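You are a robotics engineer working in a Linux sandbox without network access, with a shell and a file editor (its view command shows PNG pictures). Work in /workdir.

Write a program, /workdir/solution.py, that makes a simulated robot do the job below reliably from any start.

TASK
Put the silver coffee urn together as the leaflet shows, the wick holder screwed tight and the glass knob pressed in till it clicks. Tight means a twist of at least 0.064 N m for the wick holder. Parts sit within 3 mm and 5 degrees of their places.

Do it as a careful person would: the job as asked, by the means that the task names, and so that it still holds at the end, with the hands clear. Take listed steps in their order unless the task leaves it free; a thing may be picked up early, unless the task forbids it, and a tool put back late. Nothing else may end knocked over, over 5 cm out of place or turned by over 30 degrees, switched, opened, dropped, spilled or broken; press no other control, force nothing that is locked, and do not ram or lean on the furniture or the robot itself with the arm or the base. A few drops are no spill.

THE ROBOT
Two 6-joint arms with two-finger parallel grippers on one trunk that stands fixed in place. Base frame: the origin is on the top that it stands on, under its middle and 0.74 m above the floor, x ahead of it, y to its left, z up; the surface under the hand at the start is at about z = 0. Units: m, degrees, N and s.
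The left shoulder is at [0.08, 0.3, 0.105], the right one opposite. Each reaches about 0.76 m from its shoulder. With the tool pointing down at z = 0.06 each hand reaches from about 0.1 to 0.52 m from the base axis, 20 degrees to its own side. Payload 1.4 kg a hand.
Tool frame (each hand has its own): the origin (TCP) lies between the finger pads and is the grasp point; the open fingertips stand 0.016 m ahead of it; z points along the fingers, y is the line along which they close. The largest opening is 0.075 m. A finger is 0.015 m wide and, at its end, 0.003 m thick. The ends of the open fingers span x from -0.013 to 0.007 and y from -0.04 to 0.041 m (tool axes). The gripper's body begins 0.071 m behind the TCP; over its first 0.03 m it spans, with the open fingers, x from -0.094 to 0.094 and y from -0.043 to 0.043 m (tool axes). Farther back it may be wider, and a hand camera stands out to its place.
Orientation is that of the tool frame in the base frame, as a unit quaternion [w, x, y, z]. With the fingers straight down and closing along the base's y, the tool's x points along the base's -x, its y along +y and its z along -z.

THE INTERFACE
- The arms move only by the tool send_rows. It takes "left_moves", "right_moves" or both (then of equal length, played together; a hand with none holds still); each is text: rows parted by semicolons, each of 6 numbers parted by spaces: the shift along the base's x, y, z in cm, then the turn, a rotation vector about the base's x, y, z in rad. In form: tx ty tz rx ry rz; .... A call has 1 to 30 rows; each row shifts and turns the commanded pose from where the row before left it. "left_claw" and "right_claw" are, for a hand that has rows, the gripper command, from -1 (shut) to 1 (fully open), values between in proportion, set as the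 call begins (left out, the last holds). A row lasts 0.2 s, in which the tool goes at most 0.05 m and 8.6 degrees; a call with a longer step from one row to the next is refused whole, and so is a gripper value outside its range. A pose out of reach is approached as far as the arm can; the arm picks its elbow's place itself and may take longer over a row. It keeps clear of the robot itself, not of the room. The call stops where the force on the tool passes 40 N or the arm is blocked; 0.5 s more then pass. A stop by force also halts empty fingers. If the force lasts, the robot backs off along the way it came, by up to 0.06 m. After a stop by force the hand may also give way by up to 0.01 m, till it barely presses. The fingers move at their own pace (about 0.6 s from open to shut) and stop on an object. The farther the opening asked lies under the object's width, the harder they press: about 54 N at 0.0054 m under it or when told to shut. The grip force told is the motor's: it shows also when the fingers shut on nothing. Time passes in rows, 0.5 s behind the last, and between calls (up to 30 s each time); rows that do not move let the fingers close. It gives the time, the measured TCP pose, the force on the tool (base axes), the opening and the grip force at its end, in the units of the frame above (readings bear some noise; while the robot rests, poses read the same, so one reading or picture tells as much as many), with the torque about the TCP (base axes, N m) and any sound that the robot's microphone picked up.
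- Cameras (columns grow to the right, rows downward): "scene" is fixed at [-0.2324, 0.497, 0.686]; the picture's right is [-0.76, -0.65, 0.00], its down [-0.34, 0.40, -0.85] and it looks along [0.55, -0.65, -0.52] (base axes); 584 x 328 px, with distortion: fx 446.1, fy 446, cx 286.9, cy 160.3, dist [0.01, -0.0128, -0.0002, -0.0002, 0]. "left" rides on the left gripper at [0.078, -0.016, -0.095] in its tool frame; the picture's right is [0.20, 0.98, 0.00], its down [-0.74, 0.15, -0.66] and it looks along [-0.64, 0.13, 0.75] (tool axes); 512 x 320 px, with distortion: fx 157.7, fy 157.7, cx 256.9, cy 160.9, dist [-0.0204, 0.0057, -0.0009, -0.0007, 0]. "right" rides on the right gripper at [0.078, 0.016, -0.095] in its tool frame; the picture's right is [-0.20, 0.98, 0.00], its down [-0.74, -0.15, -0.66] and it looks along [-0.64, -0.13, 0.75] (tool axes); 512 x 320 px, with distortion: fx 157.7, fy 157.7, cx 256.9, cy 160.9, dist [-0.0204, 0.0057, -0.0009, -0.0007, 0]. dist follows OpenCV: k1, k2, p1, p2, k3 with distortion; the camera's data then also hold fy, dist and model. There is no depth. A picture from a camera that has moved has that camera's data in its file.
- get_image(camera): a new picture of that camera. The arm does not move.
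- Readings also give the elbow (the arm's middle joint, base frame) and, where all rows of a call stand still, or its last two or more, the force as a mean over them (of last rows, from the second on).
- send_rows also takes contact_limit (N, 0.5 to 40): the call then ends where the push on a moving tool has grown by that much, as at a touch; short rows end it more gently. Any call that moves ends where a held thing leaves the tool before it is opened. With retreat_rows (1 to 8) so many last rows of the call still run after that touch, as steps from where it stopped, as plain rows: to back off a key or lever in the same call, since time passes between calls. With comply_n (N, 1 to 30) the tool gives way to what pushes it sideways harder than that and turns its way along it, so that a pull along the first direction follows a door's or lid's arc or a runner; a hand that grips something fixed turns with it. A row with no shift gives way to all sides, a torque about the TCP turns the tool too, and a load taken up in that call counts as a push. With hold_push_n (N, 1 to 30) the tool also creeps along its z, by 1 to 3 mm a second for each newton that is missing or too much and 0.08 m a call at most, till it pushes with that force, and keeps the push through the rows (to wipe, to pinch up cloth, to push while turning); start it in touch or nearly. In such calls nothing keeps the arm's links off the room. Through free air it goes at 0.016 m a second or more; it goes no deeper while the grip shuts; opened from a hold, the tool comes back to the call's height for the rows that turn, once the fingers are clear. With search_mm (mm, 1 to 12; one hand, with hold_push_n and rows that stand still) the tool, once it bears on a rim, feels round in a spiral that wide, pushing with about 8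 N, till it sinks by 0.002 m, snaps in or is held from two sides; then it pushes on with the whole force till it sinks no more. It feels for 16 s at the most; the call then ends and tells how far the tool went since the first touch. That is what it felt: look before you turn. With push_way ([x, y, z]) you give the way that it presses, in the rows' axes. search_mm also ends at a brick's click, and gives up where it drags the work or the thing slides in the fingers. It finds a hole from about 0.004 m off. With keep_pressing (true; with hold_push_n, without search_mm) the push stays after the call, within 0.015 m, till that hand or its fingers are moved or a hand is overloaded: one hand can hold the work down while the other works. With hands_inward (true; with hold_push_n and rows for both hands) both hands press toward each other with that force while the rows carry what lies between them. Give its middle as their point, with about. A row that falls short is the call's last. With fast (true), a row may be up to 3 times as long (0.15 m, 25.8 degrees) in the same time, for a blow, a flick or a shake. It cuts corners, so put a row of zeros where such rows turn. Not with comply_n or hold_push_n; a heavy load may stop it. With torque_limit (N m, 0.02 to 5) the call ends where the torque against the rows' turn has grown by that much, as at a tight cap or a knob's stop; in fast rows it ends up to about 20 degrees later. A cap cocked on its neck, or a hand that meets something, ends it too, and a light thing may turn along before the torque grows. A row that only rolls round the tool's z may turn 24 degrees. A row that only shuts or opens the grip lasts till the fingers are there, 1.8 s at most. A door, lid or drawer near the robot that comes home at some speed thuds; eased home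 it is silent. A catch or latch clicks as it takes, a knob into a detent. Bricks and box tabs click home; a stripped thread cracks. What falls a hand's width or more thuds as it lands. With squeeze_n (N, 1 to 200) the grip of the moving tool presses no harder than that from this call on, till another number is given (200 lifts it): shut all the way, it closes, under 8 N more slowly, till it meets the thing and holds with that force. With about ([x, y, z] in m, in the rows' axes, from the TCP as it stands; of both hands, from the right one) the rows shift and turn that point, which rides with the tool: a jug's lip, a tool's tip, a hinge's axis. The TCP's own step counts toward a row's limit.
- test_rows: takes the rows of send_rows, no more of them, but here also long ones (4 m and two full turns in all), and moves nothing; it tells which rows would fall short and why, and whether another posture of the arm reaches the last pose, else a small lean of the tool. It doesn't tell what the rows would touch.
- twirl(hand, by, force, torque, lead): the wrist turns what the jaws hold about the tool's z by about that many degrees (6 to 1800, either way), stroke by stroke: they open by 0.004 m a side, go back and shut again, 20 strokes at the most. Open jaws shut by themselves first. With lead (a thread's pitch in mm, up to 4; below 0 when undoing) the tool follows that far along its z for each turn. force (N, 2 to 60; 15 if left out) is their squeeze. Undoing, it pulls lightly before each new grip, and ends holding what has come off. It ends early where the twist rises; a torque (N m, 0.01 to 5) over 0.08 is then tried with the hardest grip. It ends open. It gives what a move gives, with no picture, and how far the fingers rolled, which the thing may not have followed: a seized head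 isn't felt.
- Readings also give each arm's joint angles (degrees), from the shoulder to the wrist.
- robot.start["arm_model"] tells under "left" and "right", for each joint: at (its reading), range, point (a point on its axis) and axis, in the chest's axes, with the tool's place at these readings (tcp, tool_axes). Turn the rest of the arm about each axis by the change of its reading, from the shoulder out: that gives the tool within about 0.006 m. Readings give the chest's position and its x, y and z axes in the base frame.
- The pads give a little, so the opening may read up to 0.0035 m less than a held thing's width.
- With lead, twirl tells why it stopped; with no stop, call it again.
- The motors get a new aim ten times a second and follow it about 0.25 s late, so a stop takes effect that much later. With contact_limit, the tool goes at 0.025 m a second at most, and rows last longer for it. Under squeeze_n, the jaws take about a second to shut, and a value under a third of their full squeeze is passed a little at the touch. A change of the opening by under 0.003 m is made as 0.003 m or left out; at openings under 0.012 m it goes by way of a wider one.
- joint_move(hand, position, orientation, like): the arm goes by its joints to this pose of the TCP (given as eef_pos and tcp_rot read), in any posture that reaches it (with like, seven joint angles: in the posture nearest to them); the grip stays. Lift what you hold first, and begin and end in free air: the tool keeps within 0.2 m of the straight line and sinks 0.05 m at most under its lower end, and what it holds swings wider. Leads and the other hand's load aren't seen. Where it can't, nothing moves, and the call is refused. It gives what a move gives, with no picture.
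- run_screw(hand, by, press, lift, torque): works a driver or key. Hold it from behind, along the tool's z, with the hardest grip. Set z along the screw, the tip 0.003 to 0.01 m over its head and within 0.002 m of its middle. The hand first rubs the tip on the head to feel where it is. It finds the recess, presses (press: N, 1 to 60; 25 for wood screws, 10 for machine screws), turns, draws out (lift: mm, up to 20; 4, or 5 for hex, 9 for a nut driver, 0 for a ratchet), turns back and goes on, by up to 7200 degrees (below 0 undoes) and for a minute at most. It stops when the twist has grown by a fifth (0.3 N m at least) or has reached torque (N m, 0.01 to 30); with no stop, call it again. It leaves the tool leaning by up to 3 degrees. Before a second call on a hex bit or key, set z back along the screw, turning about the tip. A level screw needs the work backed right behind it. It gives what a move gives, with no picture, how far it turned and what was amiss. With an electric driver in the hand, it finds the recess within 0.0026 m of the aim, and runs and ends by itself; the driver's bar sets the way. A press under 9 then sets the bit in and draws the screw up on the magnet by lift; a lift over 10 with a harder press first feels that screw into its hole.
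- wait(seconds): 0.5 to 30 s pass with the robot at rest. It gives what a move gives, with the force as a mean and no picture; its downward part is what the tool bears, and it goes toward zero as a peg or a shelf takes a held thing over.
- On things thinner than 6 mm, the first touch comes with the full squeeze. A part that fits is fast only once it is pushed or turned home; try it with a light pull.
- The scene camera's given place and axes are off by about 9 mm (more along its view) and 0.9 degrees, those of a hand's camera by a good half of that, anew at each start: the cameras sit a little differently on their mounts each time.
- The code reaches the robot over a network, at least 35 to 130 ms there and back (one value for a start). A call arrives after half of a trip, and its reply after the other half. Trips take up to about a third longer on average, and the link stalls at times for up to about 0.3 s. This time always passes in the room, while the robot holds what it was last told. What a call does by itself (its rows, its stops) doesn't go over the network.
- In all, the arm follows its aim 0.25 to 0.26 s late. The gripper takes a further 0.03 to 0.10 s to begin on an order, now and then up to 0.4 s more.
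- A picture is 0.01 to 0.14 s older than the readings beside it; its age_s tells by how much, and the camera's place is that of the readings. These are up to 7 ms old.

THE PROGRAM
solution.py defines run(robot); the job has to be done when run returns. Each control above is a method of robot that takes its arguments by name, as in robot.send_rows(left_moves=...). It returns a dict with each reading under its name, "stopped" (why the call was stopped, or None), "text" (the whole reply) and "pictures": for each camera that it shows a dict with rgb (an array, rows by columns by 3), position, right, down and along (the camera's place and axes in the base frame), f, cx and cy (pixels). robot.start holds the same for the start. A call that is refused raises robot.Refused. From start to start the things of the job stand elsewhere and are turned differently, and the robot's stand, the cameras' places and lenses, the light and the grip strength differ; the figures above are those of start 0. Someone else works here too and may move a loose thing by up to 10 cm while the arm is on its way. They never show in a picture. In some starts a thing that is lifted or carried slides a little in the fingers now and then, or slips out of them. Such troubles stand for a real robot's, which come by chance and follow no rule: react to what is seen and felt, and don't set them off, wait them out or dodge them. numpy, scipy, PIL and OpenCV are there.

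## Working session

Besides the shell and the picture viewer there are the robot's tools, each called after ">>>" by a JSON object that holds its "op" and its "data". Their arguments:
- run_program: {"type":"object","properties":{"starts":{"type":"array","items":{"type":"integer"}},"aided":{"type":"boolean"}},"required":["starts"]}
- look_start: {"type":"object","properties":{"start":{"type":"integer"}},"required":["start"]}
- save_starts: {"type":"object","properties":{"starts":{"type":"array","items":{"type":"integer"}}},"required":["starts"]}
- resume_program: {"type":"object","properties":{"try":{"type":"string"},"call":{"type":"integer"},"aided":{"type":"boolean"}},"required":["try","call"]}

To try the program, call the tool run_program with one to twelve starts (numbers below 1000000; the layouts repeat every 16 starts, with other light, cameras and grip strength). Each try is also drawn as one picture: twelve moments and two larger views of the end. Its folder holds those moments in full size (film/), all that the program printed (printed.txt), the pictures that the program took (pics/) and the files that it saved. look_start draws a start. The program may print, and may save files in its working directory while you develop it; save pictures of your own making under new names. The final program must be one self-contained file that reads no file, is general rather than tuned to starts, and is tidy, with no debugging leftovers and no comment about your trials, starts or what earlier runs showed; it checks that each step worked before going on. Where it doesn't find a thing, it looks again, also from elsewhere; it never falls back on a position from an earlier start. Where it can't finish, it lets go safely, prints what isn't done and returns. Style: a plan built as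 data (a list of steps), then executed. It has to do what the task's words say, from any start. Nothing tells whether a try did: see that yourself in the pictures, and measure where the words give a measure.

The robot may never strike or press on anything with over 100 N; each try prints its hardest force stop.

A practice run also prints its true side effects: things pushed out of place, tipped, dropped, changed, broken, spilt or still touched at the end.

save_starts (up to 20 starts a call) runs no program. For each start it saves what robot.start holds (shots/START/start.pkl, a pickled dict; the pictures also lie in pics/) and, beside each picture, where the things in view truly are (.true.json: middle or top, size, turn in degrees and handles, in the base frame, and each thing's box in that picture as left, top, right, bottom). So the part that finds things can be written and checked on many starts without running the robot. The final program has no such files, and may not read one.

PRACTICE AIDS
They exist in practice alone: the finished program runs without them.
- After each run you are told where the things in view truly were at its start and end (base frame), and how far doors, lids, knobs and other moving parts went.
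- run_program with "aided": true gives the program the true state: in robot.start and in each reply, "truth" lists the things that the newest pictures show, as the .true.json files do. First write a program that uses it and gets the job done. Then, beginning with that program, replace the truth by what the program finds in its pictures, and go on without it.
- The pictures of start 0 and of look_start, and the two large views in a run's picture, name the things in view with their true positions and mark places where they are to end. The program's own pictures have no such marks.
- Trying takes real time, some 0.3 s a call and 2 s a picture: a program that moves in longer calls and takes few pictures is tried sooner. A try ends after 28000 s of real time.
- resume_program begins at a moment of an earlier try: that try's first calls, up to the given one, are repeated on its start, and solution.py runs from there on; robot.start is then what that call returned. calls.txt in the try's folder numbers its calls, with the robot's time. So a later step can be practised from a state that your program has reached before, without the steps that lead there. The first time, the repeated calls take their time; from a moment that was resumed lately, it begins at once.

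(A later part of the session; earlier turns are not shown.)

>>> {"op": "run_program", "data": {"starts": [134,144,145,146,147,149,153,155,158,159], "aided": true}}

```text
start 134: the program ran to its end; ended at 4573 s after 2511 calls; force stops 0; side effects: none; picture: runs/031_start134/film.png
truly, at the start (base frame, m): urn plinth middle [0.286, 0.085, 0.007], turned 18.0 degrees; urn stand middle [0.252, 0.369, 0.039], turned -89.0 degrees; urn pot middle [0.358, 0.334, 0.052], turned -179.0 degrees; pump stem middle [0.329, -0.22, 0.053], turned 47.0 degrees; coffee basket middle [0.248, -0.042, 0.024], turned 97.0 degrees; spreader plate middle [0.228, -0.23, 0.015], turned -154.0 degrees; urn lid middle [0.355, -0.085, 0.025], turned -90.0 degrees; wick holder middle [0.309, 0.234, 0.019], turned -89.0 degrees; glass knob middle [0.43, -0.177, 0.014], turned -91.0 degrees; pot board middle [0.303, 0.312, 0.004], turned -89.0 degrees; folded t-shirt middle [0.565, -0.36, 0.031], turned 91.0 degrees; folded t-shirt middle [0.555, -0.364, 0.01], turned 89.0 degrees; basket board middle [0.305, -0.145, 0.004], turned -90.0 degrees; sailboat t-shirt middle [0.296, -0.497, 0.032], its own corners (two of the hem, then the upper outer ends) [[0.3, -0.576, 0.001], [0.292, -0.504, 0.001], [0.394, -0.448, 0.001], [0.219, -0.552, 0.001]], the middle of its top edge [0.318, -0.413, 0.005], 21% lying open; napkin holder middle [0.558, 0.47, 0.011], turned -90.0 degrees; urn leaflet middle [0.565, 0.086, 0.133], turned -88.0 degrees
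truly, at the end (base frame, m): urn plinth middle [0.286, 0.085, 0.007], turned 18.0 degrees; spirit burner middle [0.286, 0.084, 0.023], turned 108.0 degrees; urn stand middle [0.285, 0.085, 0.039], turned -145.0 degrees; urn pot middle [0.366, 0.139, 0.06], turned -168.0 degrees; pump stem middle [0.329, -0.22, 0.053], turned 47.0 degrees; coffee basket middle [0.248, -0.042, 0.024], turned 97.0 degrees; spreader plate middle [0.228, -0.23, 0.015], turned -154.0 degrees; urn lid middle [0.355, -0.085, 0.025], turned -90.0 degrees; wick holder middle [0.286, 0.084, 0.04], turned 178.0 degrees; glass knob middle [0.43, -0.177, 0.014], turned -91.0 degrees; pot board middle [0.303, 0.312, 0.004], turned -89.0 degrees; sailboat t-shirt middle [0.296, -0.497, 0.032], its own corners (two of the hem, then the upper outer ends) [[0.3, -0.576, 0.001], [0.292, -0.504, 0.001], [0.394, -0.448, 0.001], [0.219, -0.552, 0.001]], the middle of its top edge [0.318, -0.413, 0.005], 21% lying open; basket board middle [0.305, -0.145, 0.004], turned -90.0 degrees; red napkin middle [0.315, 0.664, 0.022], its own corners [[0.302, 0.645, 0.001], [0.382, 0.598, 0.009], [0.361, 0.674, 0.041], [0.213, 0.762, 0.001]], 22% lying open; folded t-shirt middle [0.565, -0.36, 0.031], turned 91.0 degrees; folded t-shirt middle [0.555, -0.364, 0.01], turned 89.0 degrees
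place the burner: dropped on purpose
the wick holder is tight: 0.15 N m after 860 degrees
place the pot: dropped on purpose
place the pot: the pot can't be made out
place the pot: the pot can't be made out
place the pot: the pot can't be made out
place the pot: the pot is not to be seen
place the pot: the pot is not to be seen
not done:

start 144: the program ran to its end; ended at 1180 s after 1335 calls; force stops 0; side effects: none; picture: runs/031_start144/film.png
truly, at the start (base frame, m): urn plinth middle [0.275, -0.305, 0.007], turned -84.0 degrees; spirit burner middle [0.354, -0.181, 0.023], turned 178.0 degrees; urn stand middle [0.229, -0.038, 0.039], turned -82.0 degrees; urn pot middle [0.338, -0.06, 0.052], turned -172.0 degrees; pump stem middle [0.317, -0.656, 0.053], turned 57.0 degrees; coffee basket middle [0.206, -0.429, 0.024], turned -108.0 degrees; spreader plate middle [0.196, -0.568, 0.014], turned -47.0 degrees; urn lid middle [0.355, -0.485, 0.025], turned -90.0 degrees; wick holder middle [0.286, -0.202, 0.019], turned -72.0 degrees; glass knob middle [0.291, -0.571, 0.022], turned 28.0 degrees; red napkin middle [0.315, 0.264, 0.022], its own corners [[0.302, 0.245, 0.001], [0.382, 0.198, 0.009], [0.361, 0.274, 0.041], [0.213, 0.362, 0.001]], 22% lying open; gallery rail middle [0.57, 0.316, 0.021], turned 0.0 degrees; gallery rail middle [0.57, 0.273, 0.021], turned 0.0 degrees; gallery rail middle [0.57, 0.359, 0.021], turned 0.0 degrees; gallery rail middle [0.57, 0.23, 0.021], turned 0.0 degrees; basket board middle [0.305, -0.545, 0.004], turned -90.0 degrees
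truly, at the end (base frame, m): urn plinth middle [0.275, -0.305, 0.007], turned -84.0 degrees; spirit burner middle [0.276, -0.305, 0.023], turned 167.0 degrees; urn stand middle [0.275, -0.304, 0.039], turned -148.0 degrees; urn pot middle [0.29, -0.295, 0.107], turned 121.0 degrees; spreader plate middle [0.281, -0.376, 0.008], turned 11.0 degrees; urn lid middle [0.277, -0.302, 0.162], turned -60.0 degrees; wick holder middle [0.276, -0.305, 0.04], turned -133.0 degrees; glass knob middle [0.277, -0.302, 0.186], turned 175.0 degrees; red napkin middle [0.315, 0.264, 0.022], its own corners [[0.302, 0.245, 0.001], [0.382, 0.198, 0.009], [0.361, 0.274, 0.041], [0.213, 0.362, 0.001]], 22% lying open; basket board middle [0.305, -0.545, 0.004], turned -90.0 degrees; gallery rail middle [0.57, 0.359, 0.021], turned 0.0 degrees; gallery rail middle [0.57, 0.316, 0.021], turned 0.0 degrees; gallery rail middle [0.57, 0.273, 0.021], turned 0.0 degrees; gallery rail middle [0.57, 0.23, 0.021], turned 0.0 degrees; urn leaflet middle [0.582, -0.316, 0.133], turned -91.0 degrees; pot board middle [0.286, -0.088, 0.004], turned -82.0 degrees
place the burner: dropped on purpose
the wick holder is tight: 0.20 N m after 780 degrees
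place the spreader: dropped on purpose
place the knob: dropped on purpose
the knob has clicked in at about 19 N

start 145: the program ran to its end; ended at 1046 s after 1279 calls; force stops 0; side effects: none; picture: runs/031_start145/film.png
truly, at the start (base frame, m): urn plinth middle [0.328, 0.085, 0.007], turned 3.0 degrees; spirit burner middle [0.228, 0.255, 0.023], turned 95.0 degrees; urn stand middle [0.193, 0.436, 0.036], turned -33.0 degrees; urn pot middle [0.36, 0.336, 0.052], turned -180.0 degrees; pump stem middle [0.395, -0.173, 0.053], turned -54.0 degrees; coffee basket middle [0.258, -0.053, 0.024], turned -157.0 degrees; spreader plate middle [0.296, -0.251, 0.015], turned -16.0 degrees; urn lid middle [0.355, -0.085, 0.025], turned -90.0 degrees; wick holder middle [0.384, 0.244, 0.019], turned -62.0 degrees; glass knob middle [0.203, -0.239, 0.022], turned 139.0 degrees; pot board middle [0.305, 0.315, 0.004], turned -90.0 degrees; folded t-shirt middle [0.565, -0.36, 0.031], turned 91.0 degrees; folded t-shirt middle [0.555, -0.364, 0.01], turned 89.0 degrees; basket board middle [0.305, -0.145, 0.004], turned -90.0 degrees; sailboat t-shirt middle [0.296, -0.497, 0.032], its own corners (two of the hem, then the upper outer ends) [[0.3, -0.576, 0.001], [0.292, -0.504, 0.001], [0.394, -0.448, 0.001], [0.219, -0.552, 0.001]], the middle of its top edge [0.318, -0.413, 0.005], 21% lying open; napkin holder middle [0.558, 0.47, 0.011], turned -90.0 degrees
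truly, at the end (base frame, m): urn plinth middle [0.328, 0.085, 0.007], turned 3.0 degrees; spirit burner middle [0.327, 0.085, 0.023], turned 22.0 degrees; urn stand middle [0.328, 0.084, 0.039], turned -118.0 degrees; urn pot middle [0.337, 0.099, 0.107], turned 150.0 degrees; pump stem middle [0.329, 0.084, 0.112], turned -19.0 degrees; coffee basket middle [0.33, 0.084, 0.125], turned -154.0 degrees; spreader plate middle [0.33, 0.084, 0.148], turned 24.0 degrees; urn lid middle [0.329, 0.085, 0.162], turned -78.0 degrees; glass knob middle [0.329, 0.085, 0.186], turned 118.0 degrees; pot board middle [0.305, 0.315, 0.004], turned -90.0 degrees; sailboat t-shirt middle [0.296, -0.497, 0.032], its own corners (two of the hem, then the upper outer ends) [[0.3, -0.576, 0.001], [0.292, -0.504, 0.001], [0.394, -0.448, 0.001], [0.219, -0.552, 0.001]], the middle of its top edge [0.318, -0.413, 0.005], 21% lying open; basket board middle [0.305, -0.145, 0.004], turned -90.0 degrees; red napkin middle [0.315, 0.664, 0.022], its own corners [[0.302, 0.645, 0.001], [0.382, 0.598, 0.009], [0.361, 0.674, 0.041], [0.213, 0.762, 0.001]], 22% lying open; folded t-shirt middle [0.565, -0.36, 0.031], turned 91.0 degrees; folded t-shirt middle [0.555, -0.364, 0.01], turned 89.0 degrees; napkin holder middle [0.558, 0.47, 0.011], turned -90.0 degrees
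place the burner: dropped on purpose
the wick holder is tight: 0.15 N m after 800 degrees
place the stand: dropped on purpose
place the basket: dropped on purpose
the knob has clicked in at about 16 N

start 146: the program ran to its end; ended at 991 s after 1160 calls; force stops 0; side effects: none; picture: runs/031_start146/film.png
truly, at the start (base frame, m): urn plinth middle [0.216, 0.036, 0.007], turned 178.0 degrees; spirit burner middle [0.225, 0.213, 0.023], turned 136.0 degrees; urn stand middle [0.188, 0.374, 0.036], turned 91.0 degrees; urn pot middle [0.35, 0.289, 0.052], turned 180.0 degrees; pump stem middle [0.362, -0.224, 0.053], turned 26.0 degrees; coffee basket middle [0.344, -0.302, 0.024], turned 68.0 degrees; spreader plate middle [0.245, -0.217, 0.015], turned -90.0 degrees; urn lid middle [0.343, -0.121, 0.025], turned 96.0 degrees; wick holder middle [0.217, 0.284, 0.019], turned 162.0 degrees; glass knob middle [0.253, -0.292, 0.022], turned -147.0 degrees; pot board middle [0.294, 0.267, 0.004], turned -90.0 degrees; basket board middle [0.305, -0.195, 0.004], turned -90.0 degrees; folded t-shirt middle [0.565, -0.41, 0.031], turned 91.0 degrees; folded t-shirt middle [0.555, -0.414, 0.01], turned 89.0 degrees; napkin holder middle [0.558, 0.42, 0.011], turned -90.0 degrees; sailboat t-shirt middle [0.296, -0.547, 0.032], its own corners (two of the hem, then the upper outer ends) [[0.3, -0.626, 0.001], [0.292, -0.554, 0.001], [0.394, -0.498, 0.001], [0.219, -0.602, 0.001]], the middle of its top edge [0.318, -0.463, 0.005], 21% lying open
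truly, at the end (base frame, m): urn plinth middle [0.216, 0.036, 0.007], turned 178.0 degrees; spirit burner middle [0.215, 0.036, 0.023], turned 89.0 degrees; urn stand middle [0.215, 0.036, 0.039], turned -33.0 degrees; urn pot middle [0.225, 0.049, 0.107], turned 144.0 degrees; pump stem middle [0.216, 0.035, 0.112], turned 72.0 degrees; coffee basket middle [0.216, 0.035, 0.125], turned 119.0 degrees; spreader plate middle [0.216, 0.036, 0.148], turned -42.0 degrees; urn lid middle [0.215, 0.036, 0.162], turned 88.0 degrees; glass knob middle [0.215, 0.036, 0.186], turned -71.0 degrees; pot board middle [0.294, 0.267, 0.004], turned -90.0 degrees; sailboat t-shirt middle [0.296, -0.547, 0.032], its own corners (two of the hem, then the upper outer ends) [[0.3, -0.626, 0.001], [0.292, -0.554, 0.001], [0.394, -0.498, 0.001], [0.219, -0.602, 0.001]], the middle of its top edge [0.318, -0.463, 0.005], 21% lying open; basket board middle [0.305, -0.195, 0.004], turned -90.0 degrees; red napkin middle [0.315, 0.614, 0.022], its own corners [[0.302, 0.595, 0.001], [0.382, 0.548, 0.009], [0.361, 0.624, 0.041], [0.213, 0.712, 0.001]], 22% lying open; folded t-shirt middle [0.565, -0.41, 0.031], turned 91.0 degrees; napkin holder middle [0.558, 0.42, 0.011], turned -90.0 degrees; folded t-shirt middle [0.555, -0.414, 0.01], turned 89.0 degrees
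place the burner: dropped on purpose
the wick holder is tight: 0.14 N m after 780 degrees
place the spreader: dropped on purpose
place the lid: dropped on purpose
the knob has clicked in at about 16 N

start 147: the program ran to its end; ended at 1231 s after 1084 calls; force stops 0; side effects: none; picture: runs/031_start147/film.png
truly, at the start (base frame, m): urn plinth middle [0.262, 0.094, 0.007], turned -22.0 degrees; spirit burner middle [0.229, 0.235, 0.023], turned -18.0 degrees; urn stand middle [0.208, 0.345, 0.039], turned 100.0 degrees; urn pot middle [0.36, 0.336, 0.052], turned -180.0 degrees; pump stem middle [0.37, -0.23, 0.053], turned -90.0 degrees; coffee basket middle [0.249, -0.1, 0.024], turned -81.0 degrees; spreader plate middle [0.253, -0.199, 0.015], turned 14.0 degrees; urn lid middle [0.355, -0.085, 0.025], turned -90.0 degrees; wick holder middle [0.321, 0.216, 0.019], turned -166.0 degrees; glass knob middle [0.328, -0.161, 0.022], turned 34.0 degrees; pot board middle [0.305, 0.315, 0.004], turned -90.0 degrees; folded t-shirt middle [0.565, -0.36, 0.031], turned 91.0 degrees; folded t-shirt middle [0.555, -0.364, 0.01], turned 89.0 degrees; basket board middle [0.305, -0.145, 0.004], turned -90.0 degrees; sailboat t-shirt middle [0.296, -0.497, 0.032], its own corners (two of the hem, then the upper outer ends) [[0.3, -0.576, 0.001], [0.292, -0.504, 0.001], [0.394, -0.448, 0.001], [0.219, -0.552, 0.001]], the middle of its top edge [0.318, -0.413, 0.005], 21% lying open; napkin holder middle [0.558, 0.47, 0.011], turned -90.0 degrees
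truly, at the end (base frame, m): urn plinth middle [0.262, 0.094, 0.007], turned -22.0 degrees; spirit burner middle [0.261, 0.093, 0.023], turned -79.0 degrees; urn stand middle [0.261, 0.094, 0.039], turned 7.0 degrees; urn pot middle [0.278, 0.094, 0.107], turned 94.0 degrees; pump stem middle [0.261, 0.093, 0.112], turned -41.0 degrees; coffee basket middle [0.261, 0.093, 0.125], turned -73.0 degrees; spreader plate middle [0.261, 0.093, 0.148], turned 47.0 degrees; urn lid middle [0.262, 0.095, 0.162], turned -63.0 degrees; glass knob middle [0.262, 0.095, 0.186], turned 70.0 degrees; pot board middle [0.305, 0.316, 0.004], turned -90.0 degrees; sailboat t-shirt middle [0.296, -0.497, 0.032], its own corners (two of the hem, then the upper outer ends) [[0.3, -0.576, 0.001], [0.292, -0.504, 0.001], [0.394, -0.448, 0.001], [0.219, -0.552, 0.001]], the middle of its top edge [0.318, -0.413, 0.005], 21% lying open; basket board middle [0.305, -0.145, 0.004], turned -90.0 degrees; red napkin middle [0.315, 0.664, 0.022], its own corners [[0.302, 0.645, 0.001], [0.382, 0.598, 0.009], [0.361, 0.674, 0.041], [0.213, 0.762, 0.001]], 22% lying open; folded t-shirt middle [0.565, -0.36, 0.031], turned 91.0 degrees; folded t-shirt middle [0.555, -0.364, 0.01], turned 89.0 degrees; napkin holder middle [0.558, 0.47, 0.011], turned -90.0 degrees
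place the burner: dropped on purpose
the wick holder is tight: 0.17 N m after 800 degrees
place the stand: dropped on purpose
place the pot: dropped on purpose
place the pot: the left arm has stopped: stopped in row 4 (left hand): the held thing left the tool; the commanded pose is now the measured one
the knob has clicked in at about 19 N

start 149: the program ran to its end; ended at 1014 s after 1073 calls; force stops 0; side effects: none; picture: runs/031_start149/film.png
truly, at the start (base frame, m): urn plinth middle [0.238, 0.077, 0.007], turned 38.0 degrees; spirit burner middle [0.188, 0.22, 0.022], turned 54.0 degrees; urn stand middle [0.201, 0.385, 0.039], turned 110.0 degrees; urn pot middle [0.35, 0.338, 0.052], turned -178.0 degrees; pump stem middle [0.376, -0.194, 0.053], turned -76.0 degrees; coffee basket middle [0.243, -0.078, 0.024], turned -91.0 degrees; spreader plate middle [0.192, -0.164, 0.014], turned -123.0 degrees; urn lid middle [0.353, -0.094, 0.025], turned -91.0 degrees; wick holder middle [0.374, 0.236, 0.019], turned -31.0 degrees; glass knob middle [0.297, -0.217, 0.022], turned 38.0 degrees; pot board middle [0.296, 0.314, 0.004], turned -88.0 degrees; folded t-shirt middle [0.565, -0.36, 0.031], turned 91.0 degrees; basket board middle [0.302, -0.154, 0.004], turned -91.0 degrees; folded t-shirt middle [0.555, -0.364, 0.01], turned 89.0 degrees; sailboat t-shirt middle [0.296, -0.497, 0.032], its own corners (two of the hem, then the upper outer ends) [[0.3, -0.576, 0.001], [0.292, -0.504, 0.001], [0.394, -0.448, 0.001], [0.219, -0.552, 0.001]], the middle of its top edge [0.318, -0.413, 0.005], 21% lying open; napkin holder middle [0.558, 0.47, 0.011], turned -90.0 degrees
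truly, at the end (base frame, m): urn plinth middle [0.238, 0.077, 0.007], turned 38.0 degrees; spirit burner middle [0.238, 0.077, 0.023], turned -69.0 degrees; urn stand middle [0.237, 0.077, 0.039], turned 13.0 degrees; urn pot middle [0.253, 0.082, 0.107], turned 107.0 degrees; pump stem middle [0.238, 0.077, 0.112], turned -31.0 degrees; coffee basket middle [0.238, 0.077, 0.125], turned -71.0 degrees; spreader plate middle [0.238, 0.077, 0.148], turned 180.0 degrees; urn lid middle [0.237, 0.078, 0.162], turned -71.0 degrees; glass knob middle [0.237, 0.078, 0.186], turned 83.0 degrees; pot board middle [0.296, 0.314, 0.004], turned -88.0 degrees; sailboat t-shirt middle [0.296, -0.497, 0.032], its own corners (two of the hem, then the upper outer ends) [[0.3, -0.576, 0.001], [0.292, -0.504, 0.001], [0.394, -0.448, 0.001], [0.219, -0.552, 0.001]], the middle of its top edge [0.318, -0.413, 0.005], 21% lying open; basket board middle [0.302, -0.154, 0.004], turned -91.0 degrees; red napkin middle [0.315, 0.664, 0.022], its own corners [[0.302, 0.645, 0.001], [0.382, 0.598, 0.009], [0.361, 0.674, 0.041], [0.213, 0.762, 0.001]], 22% lying open; folded t-shirt middle [0.565, -0.36, 0.031], turned 91.0 degrees; folded t-shirt middle [0.555, -0.364, 0.01], turned 89.0 degrees; napkin holder middle [0.558, 0.47, 0.011], turned -90.0 degrees
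place the burner: dropped on purpose
the wick holder is tight: 0.14 N m after 800 degrees
place the stem: dropped on purpose
place the basket: dropped on purpose
the knob has clicked in at about 19 N

start 153: the program ran to its end; ended at 1453 s after 1463 calls; force stops 0; side effects: none; picture: runs/031_start153/film.png
truly, at the start (base frame, m): urn plinth middle [0.221, 0.087, 0.007], turned 144.0 degrees; spirit burner middle [0.248, 0.282, 0.023], turned -19.0 degrees; urn stand middle [0.19, 0.433, 0.036], turned -34.0 degrees; urn pot middle [0.36, 0.336, 0.052], turned -180.0 degrees; pump stem middle [0.328, -0.176, 0.053], turned 2.0 degrees; coffee basket middle [0.194, -0.06, 0.023], turned -46.0 degrees; spreader plate middle [0.337, -0.255, 0.015], turned -39.0 degrees; urn lid middle [0.355, -0.085, 0.025], turned -90.0 degrees; wick holder middle [0.306, 0.206, 0.019], turned 91.0 degrees; glass knob middle [0.258, -0.262, 0.022], turned -178.0 degrees; pot board middle [0.305, 0.315, 0.004], turned -90.0 degrees; folded t-shirt middle [0.565, -0.36, 0.031], turned 91.0 degrees; folded t-shirt middle [0.555, -0.364, 0.01], turned 89.0 degrees; basket board middle [0.305, -0.145, 0.004], turned -90.0 degrees; sailboat t-shirt middle [0.296, -0.497, 0.032], its own corners (two of the hem, then the upper outer ends) [[0.3, -0.576, 0.001], [0.292, -0.504, 0.001], [0.394, -0.448, 0.001], [0.219, -0.552, 0.001]], the middle of its top edge [0.318, -0.413, 0.005], 21% lying open; napkin holder middle [0.558, 0.47, 0.011], turned -90.0 degrees
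truly, at the end (base frame, m): urn plinth middle [0.221, 0.087, 0.007], turned 144.0 degrees; spirit burner middle [0.22, 0.087, 0.023], turned -77.0 degrees; urn stand middle [0.221, 0.087, 0.039], turned -157.0 degrees; urn pot middle [0.236, 0.093, 0.107], turned 111.0 degrees; urn lid middle [0.22, 0.087, 0.162], turned -57.0 degrees; glass knob middle [0.22, 0.087, 0.186], turned 88.0 degrees; pot board middle [0.305, 0.315, 0.004], turned -90.0 degrees; sailboat t-shirt middle [0.296, -0.497, 0.032], its own corners (two of the hem, then the upper outer ends) [[0.3, -0.576, 0.001], [0.292, -0.504, 0.001], [0.394, -0.448, 0.001], [0.219, -0.552, 0.001]], the middle of its top edge [0.318, -0.413, 0.005], 21% lying open; basket board middle [0.305, -0.145, 0.004], turned -90.0 degrees; red napkin middle [0.315, 0.664, 0.022], its own corners [[0.302, 0.645, 0.001], [0.382, 0.598, 0.009], [0.361, 0.674, 0.041], [0.213, 0.762, 0.001]], 22% lying open; folded t-shirt middle [0.565, -0.36, 0.031], turned 91.0 degrees; folded t-shirt middle [0.555, -0.364, 0.01], turned 89.0 degrees; napkin holder middle [0.558, 0.47, 0.011], turned -90.0 degrees; gallery rail middle [0.57, 0.63, 0.021], turned 0.0 degrees
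place the burner: dropped on purpose
the wick holder is tight: 0.14 N m after 800 degrees
place the stem: dropped on purpose
place the knob: dropped on purpose
the knob has clicked in at about 16 N

start 155: the program ran to its end; ended at 1247 s after 1256 calls; force stops 0; side effects: none; picture: runs/031_start155/film.png
truly, at the start (base frame, m): urn plinth middle [0.222, 0.019, 0.007], turned -90.0 degrees; spirit burner middle [0.208, 0.195, 0.023], turned -38.0 degrees; urn stand middle [0.194, 0.369, 0.036], turned 174.0 degrees; urn pot middle [0.36, 0.286, 0.052], turned -180.0 degrees; pump stem middle [0.381, -0.276, 0.053], turned 85.0 degrees; coffee basket middle [0.252, -0.134, 0.024], turned -136.0 degrees; spreader plate middle [0.216, -0.24, 0.015], turned 85.0 degrees; urn lid middle [0.355, -0.135, 0.025], turned -90.0 degrees; wick holder middle [0.29, 0.153, 0.019], turned -126.0 degrees; glass knob middle [0.323, -0.259, 0.022], turned -62.0 degrees; pot board middle [0.305, 0.265, 0.004], turned -90.0 degrees; basket board middle [0.305, -0.195, 0.004], turned -90.0 degrees; folded t-shirt middle [0.565, -0.41, 0.031], turned 91.0 degrees; folded t-shirt middle [0.555, -0.414, 0.01], turned 89.0 degrees; napkin holder middle [0.558, 0.42, 0.011], turned -90.0 degrees; sailboat t-shirt middle [0.296, -0.547, 0.032], its own corners (two of the hem, then the upper outer ends) [[0.3, -0.626, 0.001], [0.292, -0.554, 0.001], [0.394, -0.498, 0.001], [0.219, -0.602, 0.001]], the middle of its top edge [0.318, -0.463, 0.005], 21% lying open
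truly, at the end (base frame, m): urn plinth middle [0.134, 0.026, 0.007], turned -93.0 degrees; urn stand middle [0.134, 0.024, 0.039], turned 110.0 degrees; urn pot middle [0.148, 0.031, 0.107], turned 114.0 degrees; pump stem middle [0.134, 0.023, 0.112], turned 111.0 degrees; coffee basket middle [0.134, 0.024, 0.125], turned -82.0 degrees; spreader plate middle [0.134, 0.024, 0.148], turned -171.0 degrees; urn lid middle [0.133, 0.025, 0.162], turned -44.0 degrees; glass knob middle [0.133, 0.025, 0.186], turned 5.0 degrees; pot board middle [0.305, 0.265, 0.004], turned -90.0 degrees; sailboat t-shirt middle [0.296, -0.547, 0.032], its own corners (two of the hem, then the upper outer ends) [[0.3, -0.626, 0.001], [0.292, -0.554, 0.001], [0.394, -0.498, 0.001], [0.219, -0.602, 0.001]], the middle of its top edge [0.318, -0.463, 0.005], 21% lying open; basket board middle [0.305, -0.195, 0.004], turned -90.0 degrees; red napkin middle [0.315, 0.614, 0.022], its own corners [[0.302, 0.595, 0.001], [0.382, 0.548, 0.009], [0.361, 0.624, 0.041], [0.213, 0.712, 0.001]], 22% lying open; napkin holder middle [0.558, 0.42, 0.011], turned -90.0 degrees; folded t-shirt middle [0.565, -0.41, 0.031], turned 91.0 degrees; folded t-shirt middle [0.555, -0.414, 0.01], turned 89.0 degrees; gallery rail middle [0.57, 0.58, 0.021], turned 0.0 degrees
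place the burner: dropped on purpose
place the burner: the plinth is not where it was
the wick holder is tight: 0.14 N m after 860 degrees
place the stand: dropped on purpose
place the stem: dropped on purpose
the knob has clicked in at about 19 N

start 158: the program ran to its end; ended at 837 s after 675 calls; force stops 0; side effects: none; picture: runs/031_start158/film.png
truly, at the start (base frame, m): urn plinth middle [0.267, 0.103, 0.007], turned -91.0 degrees; urn stand middle [0.197, 0.36, 0.039], turned 96.0 degrees; urn pot middle [0.353, 0.341, 0.052], turned 179.0 degrees; pump stem middle [0.227, -0.255, 0.053], turned -8.0 degrees; coffee basket middle [0.188, -0.042, 0.022], turned 8.0 degrees; spreader plate middle [0.245, -0.167, 0.015], turned -90.0 degrees; urn lid middle [0.334, -0.059, 0.025], turned 162.0 degrees; wick holder middle [0.337, 0.209, 0.019], turned 138.0 degrees; glass knob middle [0.309, -0.165, 0.022], turned -51.0 degrees; pot board middle [0.297, 0.321, 0.004], turned -91.0 degrees; folded t-shirt middle [0.565, -0.36, 0.031], turned 91.0 degrees; folded t-shirt middle [0.555, -0.364, 0.01], turned 89.0 degrees; basket board middle [0.305, -0.145, 0.004], turned -90.0 degrees; sailboat t-shirt middle [0.296, -0.497, 0.032], its own corners (two of the hem, then the upper outer ends) [[0.3, -0.576, 0.001], [0.292, -0.504, 0.001], [0.394, -0.448, 0.001], [0.219, -0.552, 0.001]], the middle of its top edge [0.318, -0.413, 0.005], 21% lying open; urn leaflet middle [0.565, 0.102, 0.133], turned -85.0 degrees; napkin holder middle [0.558, 0.47, 0.011], turned -90.0 degrees
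truly, at the end (base frame, m): urn plinth middle [0.297, 0.051, 0.007], turned -92.0 degrees; spirit burner middle [0.253, 0.331, 0.02], turned -11.0 degrees; urn stand middle [0.268, 0.356, 0.031], turned -31.0 degrees; urn pot middle [0.367, 0.558, 0.052], turned 133.0 degrees; pump stem middle [0.227, -0.255, 0.053], turned -8.0 degrees; coffee basket middle [0.188, -0.042, 0.022], turned 8.0 degrees; spreader plate middle [0.245, -0.167, 0.015], turned -90.0 degrees; urn lid middle [0.334, -0.059, 0.025], turned 162.0 degrees; wick holder middle [0.293, 0.332, 0.01], turned 179.0 degrees; glass knob middle [0.309, -0.165, 0.022], turned -51.0 degrees; sailboat t-shirt middle [0.296, -0.497, 0.032], its own corners (two of the hem, then the upper outer ends) [[0.3, -0.576, 0.001], [0.292, -0.504, 0.001], [0.394, -0.448, 0.001], [0.219, -0.552, 0.001]], the middle of its top edge [0.318, -0.413, 0.005], 21% lying open; pot board middle [0.285, 0.53, 0.004], turned -108.0 degrees; basket board middle [0.305, -0.145, 0.004], turned -90.0 degrees; folded t-shirt middle [0.565, -0.36, 0.031], turned 91.0 degrees; folded t-shirt middle [0.555, -0.364, 0.01], turned 89.0 degrees; red napkin middle [0.318, 0.688, 0.022], its own corners [[0.305, 0.663, 0.001], [0.39, 0.624, 0.022], [0.362, 0.697, 0.043], [0.216, 0.783, 0.001]], 22% lying open
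place the burner: dropped on purpose
place the burner: the plinth is not where it was
place the burner: the burner doesn't go into its seat
place the burner: there is no way to take the burner
place the burner: there is no way to take the burner
place the burner: there is no way to take the burner
not done:

start 159: the program ran to its end; ended at 801 s after 2459 calls; force stops 0; side effects: urn stand is still touched; picture: runs/031_start159/film.png
truly, at the start (base frame, m): urn plinth middle [0.272, 0.085, 0.007], turned -176.0 degrees; spirit burner middle [0.219, 0.216, 0.023], turned 100.0 degrees; urn stand middle [0.233, 0.364, 0.039], turned -93.0 degrees; urn pot middle [0.335, 0.321, 0.052], turned 177.0 degrees; pump stem middle [0.301, -0.232, 0.053], turned -90.0 degrees; coffee basket middle [0.234, -0.088, 0.024], turned -81.0 degrees; spreader plate middle [0.214, -0.231, 0.015], turned -21.0 degrees; urn lid middle [0.355, -0.085, 0.025], turned -90.0 degrees; wick holder middle [0.322, 0.233, 0.019], turned 17.0 degrees; glass knob middle [0.4, -0.172, 0.022], turned 142.0 degrees; pot board middle [0.279, 0.303, 0.004], turned -93.0 degrees; folded t-shirt middle [0.565, -0.36, 0.031], turned 91.0 degrees; folded t-shirt middle [0.555, -0.364, 0.01], turned 89.0 degrees; basket board middle [0.305, -0.145, 0.004], turned -90.0 degrees; sailboat t-shirt middle [0.296, -0.497, 0.032], its own corners (two of the hem, then the upper outer ends) [[0.3, -0.576, 0.001], [0.292, -0.504, 0.001], [0.394, -0.448, 0.001], [0.219, -0.552, 0.001]], the middle of its top edge [0.318, -0.413, 0.005], 21% lying open; napkin holder middle [0.558, 0.47, 0.011], turned -90.0 degrees
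truly, at the end (base frame, m): urn plinth middle [0.272, 0.085, 0.007], turned -176.0 degrees; spirit burner middle [0.273, 0.084, 0.023], turned 62.0 degrees; urn stand middle [0.151, 0.464, 0.063], turned -159.0 degrees; urn pot middle [0.335, 0.321, 0.052], turned 177.0 degrees; pump stem middle [0.301, -0.232, 0.053], turned -90.0 degrees; coffee basket middle [0.234, -0.088, 0.024], turned -81.0 degrees; spreader plate middle [0.214, -0.231, 0.015], turned -21.0 degrees; urn lid middle [0.355, -0.085, 0.025], turned -90.0 degrees; wick holder middle [0.273, 0.084, 0.04], turned 19.0 degrees; glass knob middle [0.4, -0.172, 0.022], turned 142.0 degrees; sailboat t-shirt middle [0.296, -0.497, 0.032], its own corners (two of the hem, then the upper outer ends) [[0.3, -0.576, 0.001], [0.292, -0.504, 0.001], [0.394, -0.448, 0.001], [0.219, -0.552, 0.001]], the middle of its top edge [0.318, -0.413, 0.005], 21% lying open; pot board middle [0.279, 0.303, 0.004], turned -93.0 degrees; red napkin middle [0.315, 0.664, 0.022], its own corners [[0.302, 0.645, 0.001], [0.382, 0.598, 0.009], [0.361, 0.674, 0.041], [0.213, 0.762, 0.001]], 22% lying open; basket board middle [0.305, -0.145, 0.004], turned -90.0 degrees; folded t-shirt middle [0.565, -0.36, 0.031], turned 91.0 degrees; folded t-shirt middle [0.555, -0.364, 0.01], turned 89.0 degrees
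place the burner: the burner is not where it was
place the burner: dropped on purpose
the wick holder is tight: 0.15 N m after 780 degrees
place the stand: dropped on purpose
place the stand: the left arm has no clear way
place the stand: the left arm has no clear way
place the stand: the left arm has no clear way
place the stand: the left arm has no clear way
place the stand: the left arm has no clear way
the left arm has no clear way
not done:
```

```bash
cd /workdir
sed -n '18,400p' runs/031_start158/log.txt | grep -v -e CHECKPOINT -e " gap " -e "search " | cut -c1-200 | head -64
```

```text
[80 80s]  stem [ 216.3 -256.9 54.4] tilt 1.1 true@80 [ 227. -255. 53.] yaw -8.0 tilt 0
[80 80s]  wick holder [331.4 205.3 16.9] tilt 0.4 true@80 [337. 209. 19.] yaw 138.0 tilt 0
[80 80s]  knob [ 299.7 -167.9 19.8] tilt 0.0 true@80 [ 309. -165. 22.] yaw -51.0 tilt 0
[95 119s] inspect burner score 0.58 [61. 49.] at [192.6 211.6 7.8] tilt 0.8 moved [-1.2 1.2 -0.3] [5.8 7.3 2.8] true@95 [198. 213. 23.] yaw 25.0 tilt 0
[103 119s] grasp burner left 44.8 pitch 0 [-30.4 -10.1 136.1 55.1 -0. 10.5]
[109 132s] hover burner score 0.65 [65.] at [193.1 212.1 7.6] tilt 0.6 moved [ 0.4 0.5 -0.2] [-0.3 -0.1 0. ] true@109 [198. 213. 23.] yaw 25.0 tilt 0
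[114 141s] held burner score 0.62 [62.] at [-0.7 0.5 25.4] tilt 179.5 moved [-0.2 0.5 0.4] [-0.4 -0. 0. ] 
[117 142s] DROP burner at 2 of 6 [218.1 181.9 34.2]
[119 146s] TROUBLE place burner dropped on purpose
[120 146s]   true@120 [225. 178. 15.] yaw 18.0 tilt 0
[134 157s] inspect burner score 0.11 [15. 9. 8.] at [249.2 138.8 6.6] tilt 16.6 moved [ 5. -3.1 0.6] [-10.7 -12.7 3.6] true@134 [225. 178. 15.] yaw 18.0 tilt 0
[146 166s] inspect burner score 0.52 [45. 52. 48.] at [219.5 176.6 -0.8] tilt 1.6 moved [ 0.4 0.6 -0.3] [ 0.7 0.1 -13.4] true@146 [225. 178. 15.] yaw 18.0 tilt 0
[154 166s] grasp burner left 44.8 pitch 0 [-40.1 1.1 128.3 52.5 -0. -12.9]
[158 176s] hover burner score 0.50 [50.] at [219. 176.7 -1.6] tilt 1.8 moved [-0.5 0.1 -0.8] [-0. 0.2 0. ] true@158 [225. 178. 15.] yaw 18.0 tilt 0
[162 182s] held burner score 0.61 [61.] at [-2.2 0.6 24.3] tilt 178.5 moved [-1.3 0.6 0.1] [-0.3 -1.4 -0. ] 
[163 182s] placing burner 2.9 tilt 0 [260.7 100.4 6. ] [-41. 16.3 108.8 56.5 -1.1 21. ]
[167 188s] held burner score 0.60 [60.] at [-2.9 -0. 24.9] tilt 177.7 moved [-0.7 -0.6 0.6] [ 1.4 -0.6 0. ] 
[167 188s] base plinth score 0.05 [5.] at [260.1 100.9 -2.2] tilt 1.3 moved [-0.3 0.5 -0.2] [ 0.1 0.2 -0. ] true@167 [299. 50. 7.] yaw -92.0 tilt 0
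[167 188s] TROUBLE place burner the plinth is not where it was
[168 188s]   true@168 [266. 103. 48.] yaw 52.0 tilt 1
[169 188s] placing burner 7.4 tilt 7 [273.2 340.1 9.4] [ 10.8 -3.4 129.1 49.8 0. -0.1]
[196 220s] inspect plinth score 0.10 [ 7. 7. 17.] at [260.1 101.8 -1.6] tilt 16.0 moved [-0.3 1.4 0.4] [13.7 7.2 -1.2] true@196 [299. 50. 7.] yaw -92.0 tilt 0
[208 230s] inspect plinth score 0.64 [62. 64. 63.] at [291.1 47.4 -1.9] tilt 1.2 moved [-0.1 0.1 0.2] [-0. 0.3 1.4] true@208 [299. 50. 7.] yaw -92.0 tilt 0
[238 244s] inspect burner score 0.28 [31. 23. 23.] at [235.1 348.9 30.9] tilt 4.1 moved [-1.3 1.4 1.5] [ 1. -1. -14.6] true@238 [238. 351. 30.] yaw 86.0 tilt 0
[253 253s] inspect burner score 0.49 [41. 50. 44.] at [234.8 349.6 14.5] tilt 2.1 moved [ 0. -0.1 0.9] [-0.4 -0.7 13.3] true@253 [238. 351. 30.] yaw 86.0 tilt 0
[260 253s] grasp burner left 44.8 pitch 0 [ 26.2 -13.1 136.4 57.1 2.2 67.9]
[264 267s] hover burner score 0.44 [44.] at [234. 349.5 13.6] tilt 2.0 moved [-0.8 -0.1 -0.9] [-0.2 0.1 0. ] true@264 [238. 351. 30.] yaw 86.0 tilt 0
[270 280s] held burner score 0.39 [39.] at [-1.8 0.2 24.1] tilt 179.7 moved [-0.3 0.2 -0.1] [-0.4 0. 0. ] 
[271 280s] placing burner 2.99 tilt 0 [291.4 47.4 6.1] [-44.7 27.7 92.5 60.4 -0.4 19.6]
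[278 291s] held burner score 0.47 [47.] at [-1.9 0.2 24.4] tilt 179.3 moved [-0.1 0. 0.3] [-0.7 0.6 -0. ] 
[278 291s] base plinth score 0.67 [67.] at [290.1 46.6 -2.7] tilt 0.9 moved [-1. -0.9 -0.7] [-0.1 -0.3 -0. ] true@278 [299. 50. 7.] yaw -92.0 tilt 0
[280 295s] held burner score 0.54 [54.] at [-2.2 0.1 25. ] tilt 177.7 moved [-0.3 -0.1 0.6] [-0.3 1.7 0. ] 
[280 295s] base plinth score 0.65 [65.] at [290.1 46.5 -2.6] tilt 1.0 moved [ 0.1 -0.1 0. ] [-0.2 -0.2 0. ] true@280 [299. 50. 7.] yaw -92.0 tilt 0
[287 315s] LEFT burner [0. 0. 0.] 12.1
[289 318s] held burner score 0.50 [50.] at [-1.8 0.5 24.7] tilt 177.2 moved [0.1 0.3 0.3] [-0.9 2. 0. ] 
[289 318s] base plinth score 0.62 [62.] at [289.3 46.3 -3. ] tilt 1.0 moved [-0.8 -0.3 -0.4] [-0. -0.2 0. ] true@289 [298. 50. 7.] yaw -92.0 tilt 0
[296 338s] LEFT burner [ 1.1 -0. 0. ] 11.4
[298 342s] held burner score 0.55 [55.] at [-2. 0.4 24.9] tilt 177.0 moved [-0.1 0.2 0.4] [-0.5 2.4 0. ] 
[298 342s] base plinth score 0.63 [63.] at [289.8 47.1 -3.7] tilt 1.1 moved [-0.3 0.6 -1. ] [ 0. -0.2 0. ] true@298 [298. 50. 7.] yaw -92.0 tilt 0
[305 362s] LEFT burner [ 0.6 -1. 0. ] 10.6
[307 365s] held burner score 0.56 [56.] at [-2.3 0.2 24.6] tilt 178.3 moved [-0.4 -0.1 0.2] [-0.1 1.2 -0. ] 
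[307 365s] base plinth score 0.61 [61.] at [290. 47.8 -4. ] tilt 0.9 moved [-0. 1.2 -1.4] [ 0.1 -0.4 0. ] true@307 [298. 50. 7.] yaw -92.0 tilt 0
[314 385s] LEFT burner [-0.5 -1. 0. ] 9.8
[316 388s] held burner score 0.55 [55.] at [-2.6 -0.1 24.4] tilt 177.7 moved [-0.6 -0.3 0. ] [0.4 1.9 0. ] 
[316 388s] base plinth score 0.62 [62.] at [289.1 47.2 -4. ] tilt 0.8 moved [-0.9 0.6 -1.4] [ 0.2 -0.5 0. ] true@316 [298. 50. 7.] yaw -92.0 tilt 0
[323 408s] LEFT burner [-1.1 -0. 0. ] 9.3
[325 411s] held burner score 0.55 [55.] at [-2.8 0.1 24.2] tilt 178.7 moved [-0.9 -0.2 -0.2] [0. 0.8 0. ] 
[325 411s] base plinth score 0.45 [45.] at [289.6 46.7 -4.8] tilt 1.7 moved [-0.5 0.1 -2.2] [ 1.4 -0.6 -0. ] true@325 [298. 50. 7.] yaw -92.0 tilt 0
[333 433s] LEFT burner [-0.6 1. 0. ] 7.5
[335 437s] held burner score 0.57 [57.] at [-3.9 0.2 25.4] tilt 179.0 moved [-2. -0.1 1. ] [-0.3 -0.8 0. ] 
[335 437s] base plinth score 0.46 [46.] at [289.8 47.6 -4.7] tilt 1.4 moved [-0.2 1. -2. ] [ 1.3 -0.9 -0. ] true@335 [298. 50. 7.] yaw -92.0 tilt 0
[337 442s] LEFT burner [0.6 1. 0. ] 8.5
[339 446s] held burner score 0.55 [55.] at [-3. 0. 24.1] tilt 178.9 moved [-1.1 -0.2 -0.3] [ 0.2 0.6 -0. ] 
[339 446s] base plinth score 0.43 [43.] at [289.9 46.9 -4.6] tilt 2.1 moved [-0.1 0.3 -1.9] [ 1.7 -0.1 -0. ] true@339 [298. 50. 7.] yaw -92.0 tilt 0
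[346 466s] LEFT burner [ 2.2 -0. 0. ] 8.9
[348 468s] held burner score 0.55 [55.] at [-3. 0. 24.] tilt 179.1 moved [-1.1 -0.2 -0.4] [ 0.3 0.5 -0. ] 
[348 468s] base plinth score 0.47 [47.] at [289.7 47.5 -4.9] tilt 0.9 moved [-0.3 0.9 -2.2] [ 0.8 -1. -0. ] true@348 [298. 51. 7.] yaw -92.0 tilt 0
[355 489s] LEFT burner [ 1.9 -1.1 0. ] 8.9
[357 492s] held burner score 0.57 [57.] at [-2.9 0. 23.9] tilt 178.7 moved [-1. -0.2 -0.5] [ 0.5 0.9 -0. ] 
[357 492s] base plinth score 0.44 [44.] at [290. 46.4 -4.8] tilt 1.6 moved [-0.1 -0.2 -2.2] [ 1.4 -0.7 -0. ] true@357 [298. 50. 7.] yaw -92.0 tilt 0
[364 512s] LEFT burner [ 1.1 -1.9 0. ] 8.7
[366 514s] held burner score 0.55 [55.] at [-2.6 0.2 23.6] tilt 178.2 moved [-0.7 -0. -0.8] [0.2 1.4 0. ] 
[366 514s] base plinth score 0.39 [39.] at [290.3 46.8 -4.3] tilt 2.1 moved [ 0.2 0.3 -1.7] [-0.1 0.9 -0. ] true@366 [298. 50. 7.] yaw -92.0 tilt 0
[370 526s] LEFT burner [ 0. -2.2 0. ] 8.7
```

View /workdir/runs/031_start158/film.png

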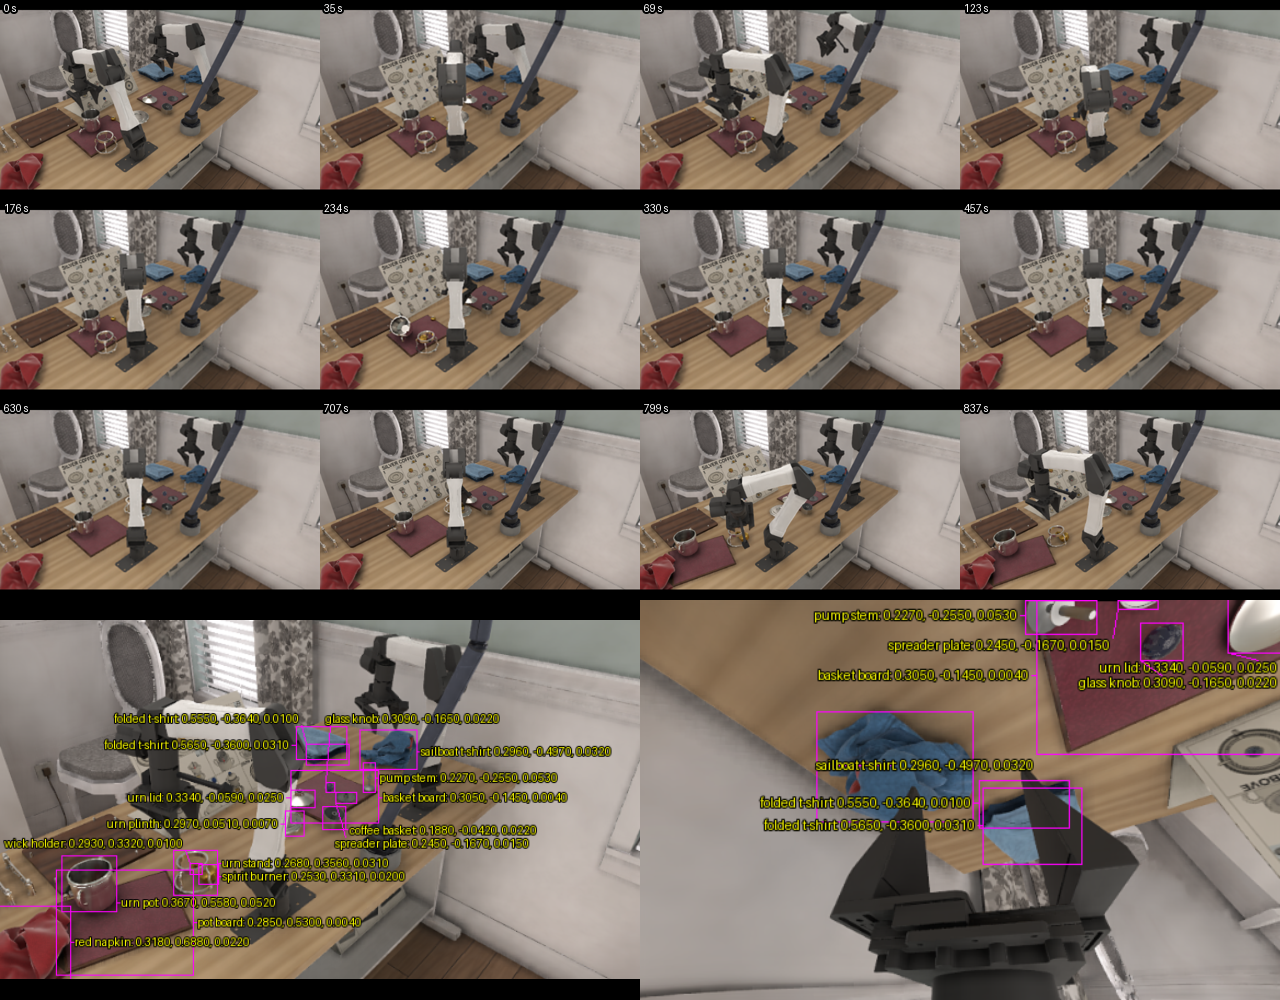

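```bash
cd /workdir; grep -E "^\[(80|169|17[0-9]|18[0-9]) " runs/031_start158/log.txt | grep -v search | cut -c1-190 | head -30; grep -E "^(169|17[0-9]|18[0-9]) " runs/031_start158/moves.txt | cut -c1-200 | head -20; ls runs/031_start158 runs/031_start158/film | head -40 | tr '\n' ' '; cat dev/grip.py
```

```text
[80 80s]  plinth [260.5 100.4 5. ] tilt 1.1 true@80 [267. 103. 7.] yaw -91.0 tilt 0
[80 80s]  pot [349.4 320.8 49.1] tilt 1.2 true@80 [353. 341. 52.] yaw 179.0 tilt 0
[80 80s]  stand [194.6 358.9 38.5] tilt 1.0 true@80 [197. 360. 39.] yaw 96.0 tilt 0
[80 80s]  lid [325.4 -62.1 22.7] tilt 1.0 true@80 [334. -59. 25.] yaw 162.0 tilt 0
[80 80s]  basket [179.2 -42.8 22. ] tilt 11.1 true@80 [188. -42. 22.] yaw 8.0 tilt 12
[80 80s]  spreader [ 234.9 -168.9 13.5] tilt 1.0 true@80 [ 245. -167. 15.] yaw -90.0 tilt 0
[80 80s]  burner [192.1 211.8 23. ] tilt 8.5 true@70 [198. 213. 23.] yaw 25.0 tilt 0
[80 80s]  stem [ 216.3 -256.9 54.4] tilt 1.1 true@80 [ 227. -255. 53.] yaw -8.0 tilt 0
[80 80s]  wick holder [331.4 205.3 16.9] tilt 0.4 true@80 [337. 209. 19.] yaw 138.0 tilt 0
[80 80s]  knob [ 299.7 -167.9 19.8] tilt 0.0 true@80 [ 309. -165. 22.] yaw -51.0 tilt 0
[80 80s] CHECKPOINT survey table
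[169 188s] placing burner 7.4 tilt 7 [273.2 340.1 9.4] [ 10.8 -3.4 129.1 49.8 0. -0.1]
[176 202s]  gap [-32.2 5.8 19.2] lag [-32.9 5.5 11.2] F [-10.1, -0.8, 9.0] T [0.51, -0.82, 0.19] w 0.0426
172 left rows 7 {} tcp [282.6 250.3  64.7] lag [-1.5 -1.2  0.3] F [2.0, -1.1, 0.7] T [-0.03, 0.03, 0.09] w 0.0426 25.9
173 left rows 4 {} tcp [260.5 333.4  66.6] lag [-8.  -5.6  6.8] F [-1.0, -2.3, 5.5] T [0.16, -0.37, 0.13] w 0.0426 26.1
174 left rows 11 {} tcp [257.5 340.   65. ] lag [-11.4   1.4   5.1] F [-7.6, -2.5, 3.3] T [0.28, -0.35, 0.07] w 0.0426 26.0
175 left rows 13 {} tcp [248.9 346.9  59.1] lag [-20.1   8.2  12.2] F [-7.8, -1.1, 8.5] T [0.38, -0.7, 0.22] w 0.0426 26.2
176 left rows 12 {} tcp [236.2 344.8  53.3] lag [-32.9   5.5  11.2] F [-10.1, -0.8, 9.0] T [0.51, -0.82, 0.19] w 0.0426 25.9
177 left rows 4 {} tcp [234.5 345.4  54.3] lag [-1.5  0.6  1.1] F [-1.0, -0.6, -0.9] T [0.03, -0.02, 0.03] w 0.0426 26.1
178 left rows 1 {'left_claw': 0.43466666666666676} tcp [236.2 345.6  54.2] lag [0.2 1.1 1. ] F [0.3, -0.9, 0.2] T [0.05, -0.01, 0.03] w 0.0537 0.1
179 left rows 6 {} tcp [235.  345.5  97.1] lag [-1.3  0.2 -2. ] F [-0.2, -0.2, -2.5] T [-0.01, -0.06, 0.06] w 0.0537 0.1
188 left rows 7 {'left_claw': 1.0} tcp [240.9 242.8 104.4] lag [-1.5  0.7 -1.4] F [1.6, 1.5, 0.2] T [0.02, 0.01, -0.01] w 0.0747 0.1
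189 left rows 12 {'left_claw': 1.0} tcp [261.2 114.9  78.2] lag [ 0.3  1.5 -0.6] F [1.8, -1.7, 1.5] T [0.09, 0.02, 0.05] w 0.0747 0.1
runs/031_start158: calls.pkl calls.txt ck_120.pkl ck_168.pkl ck_442.pkl ck_633.pkl ck_658.pkl ck_673.pkl ck_80.pkl film film.png fits.pkl log.txt moves.txt ov pics printed.txt solution.py survey.pkl  runs/031_start158/film: 00_0s.png 01_35s.png 02_69s.png 03_123s.png 04_176s.png 05_234s.png 06_330s.png 07_457s.png 08_630s.png 09_707s.png 10_799s.png 11_837s.png from calib import *  #DEV

# ------------------------------------------------------------ gripper shape
FINGER_SECTIONS = np.array([[16, -6, 6, 2.5], [8, -12, 7, 3], [-10, -22, 7, 5.5], [-52, -60, 9, 22], [-72, -85, 10, 24]]) / 1000
PALM = np.array([[x, y, z] for x, y in ((-0.094, -0.045), (-0.094, 0.045), (0.012, -0.045), (0.012, 0.045), (0.029, -0.033), (0.029, 0.033))
                 for z in (-0.071, -0.101)])


def finger_corners(width, side):
    """Corners of the finger's cross-sections, from the tip up, in the tool's frame."""
    return np.array([[[x, side * (width / 2 + y), z] for x in (far, near) for y in (0, thick)]
                     for z, far, near, thick in FINGER_SECTIONS])


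def gripper_mask(view):
    mask, to_camera = np.zeros(view.rgb.shape[:2], np.uint8), inverse(view.arm.mount)
    solids = [PALM] + [corners[k:k + 2].reshape(-1, 3) for corners in (finger_corners(view.width, -1), finger_corners(view.width, 1))
                       for k in range(len(FINGER_SECTIONS) - 1)]
    for solid in solids:
        cv2.fillConvexPoly(mask, cv2.convexHull(np.int32(16 * view.pixels(apply(to_camera, solid)))), 1, shift=4)
    return cv2.dilate(mask, cv2.getStructuringElement(cv2.MORPH_ELLIPSE, (7, 7))) > 0
```

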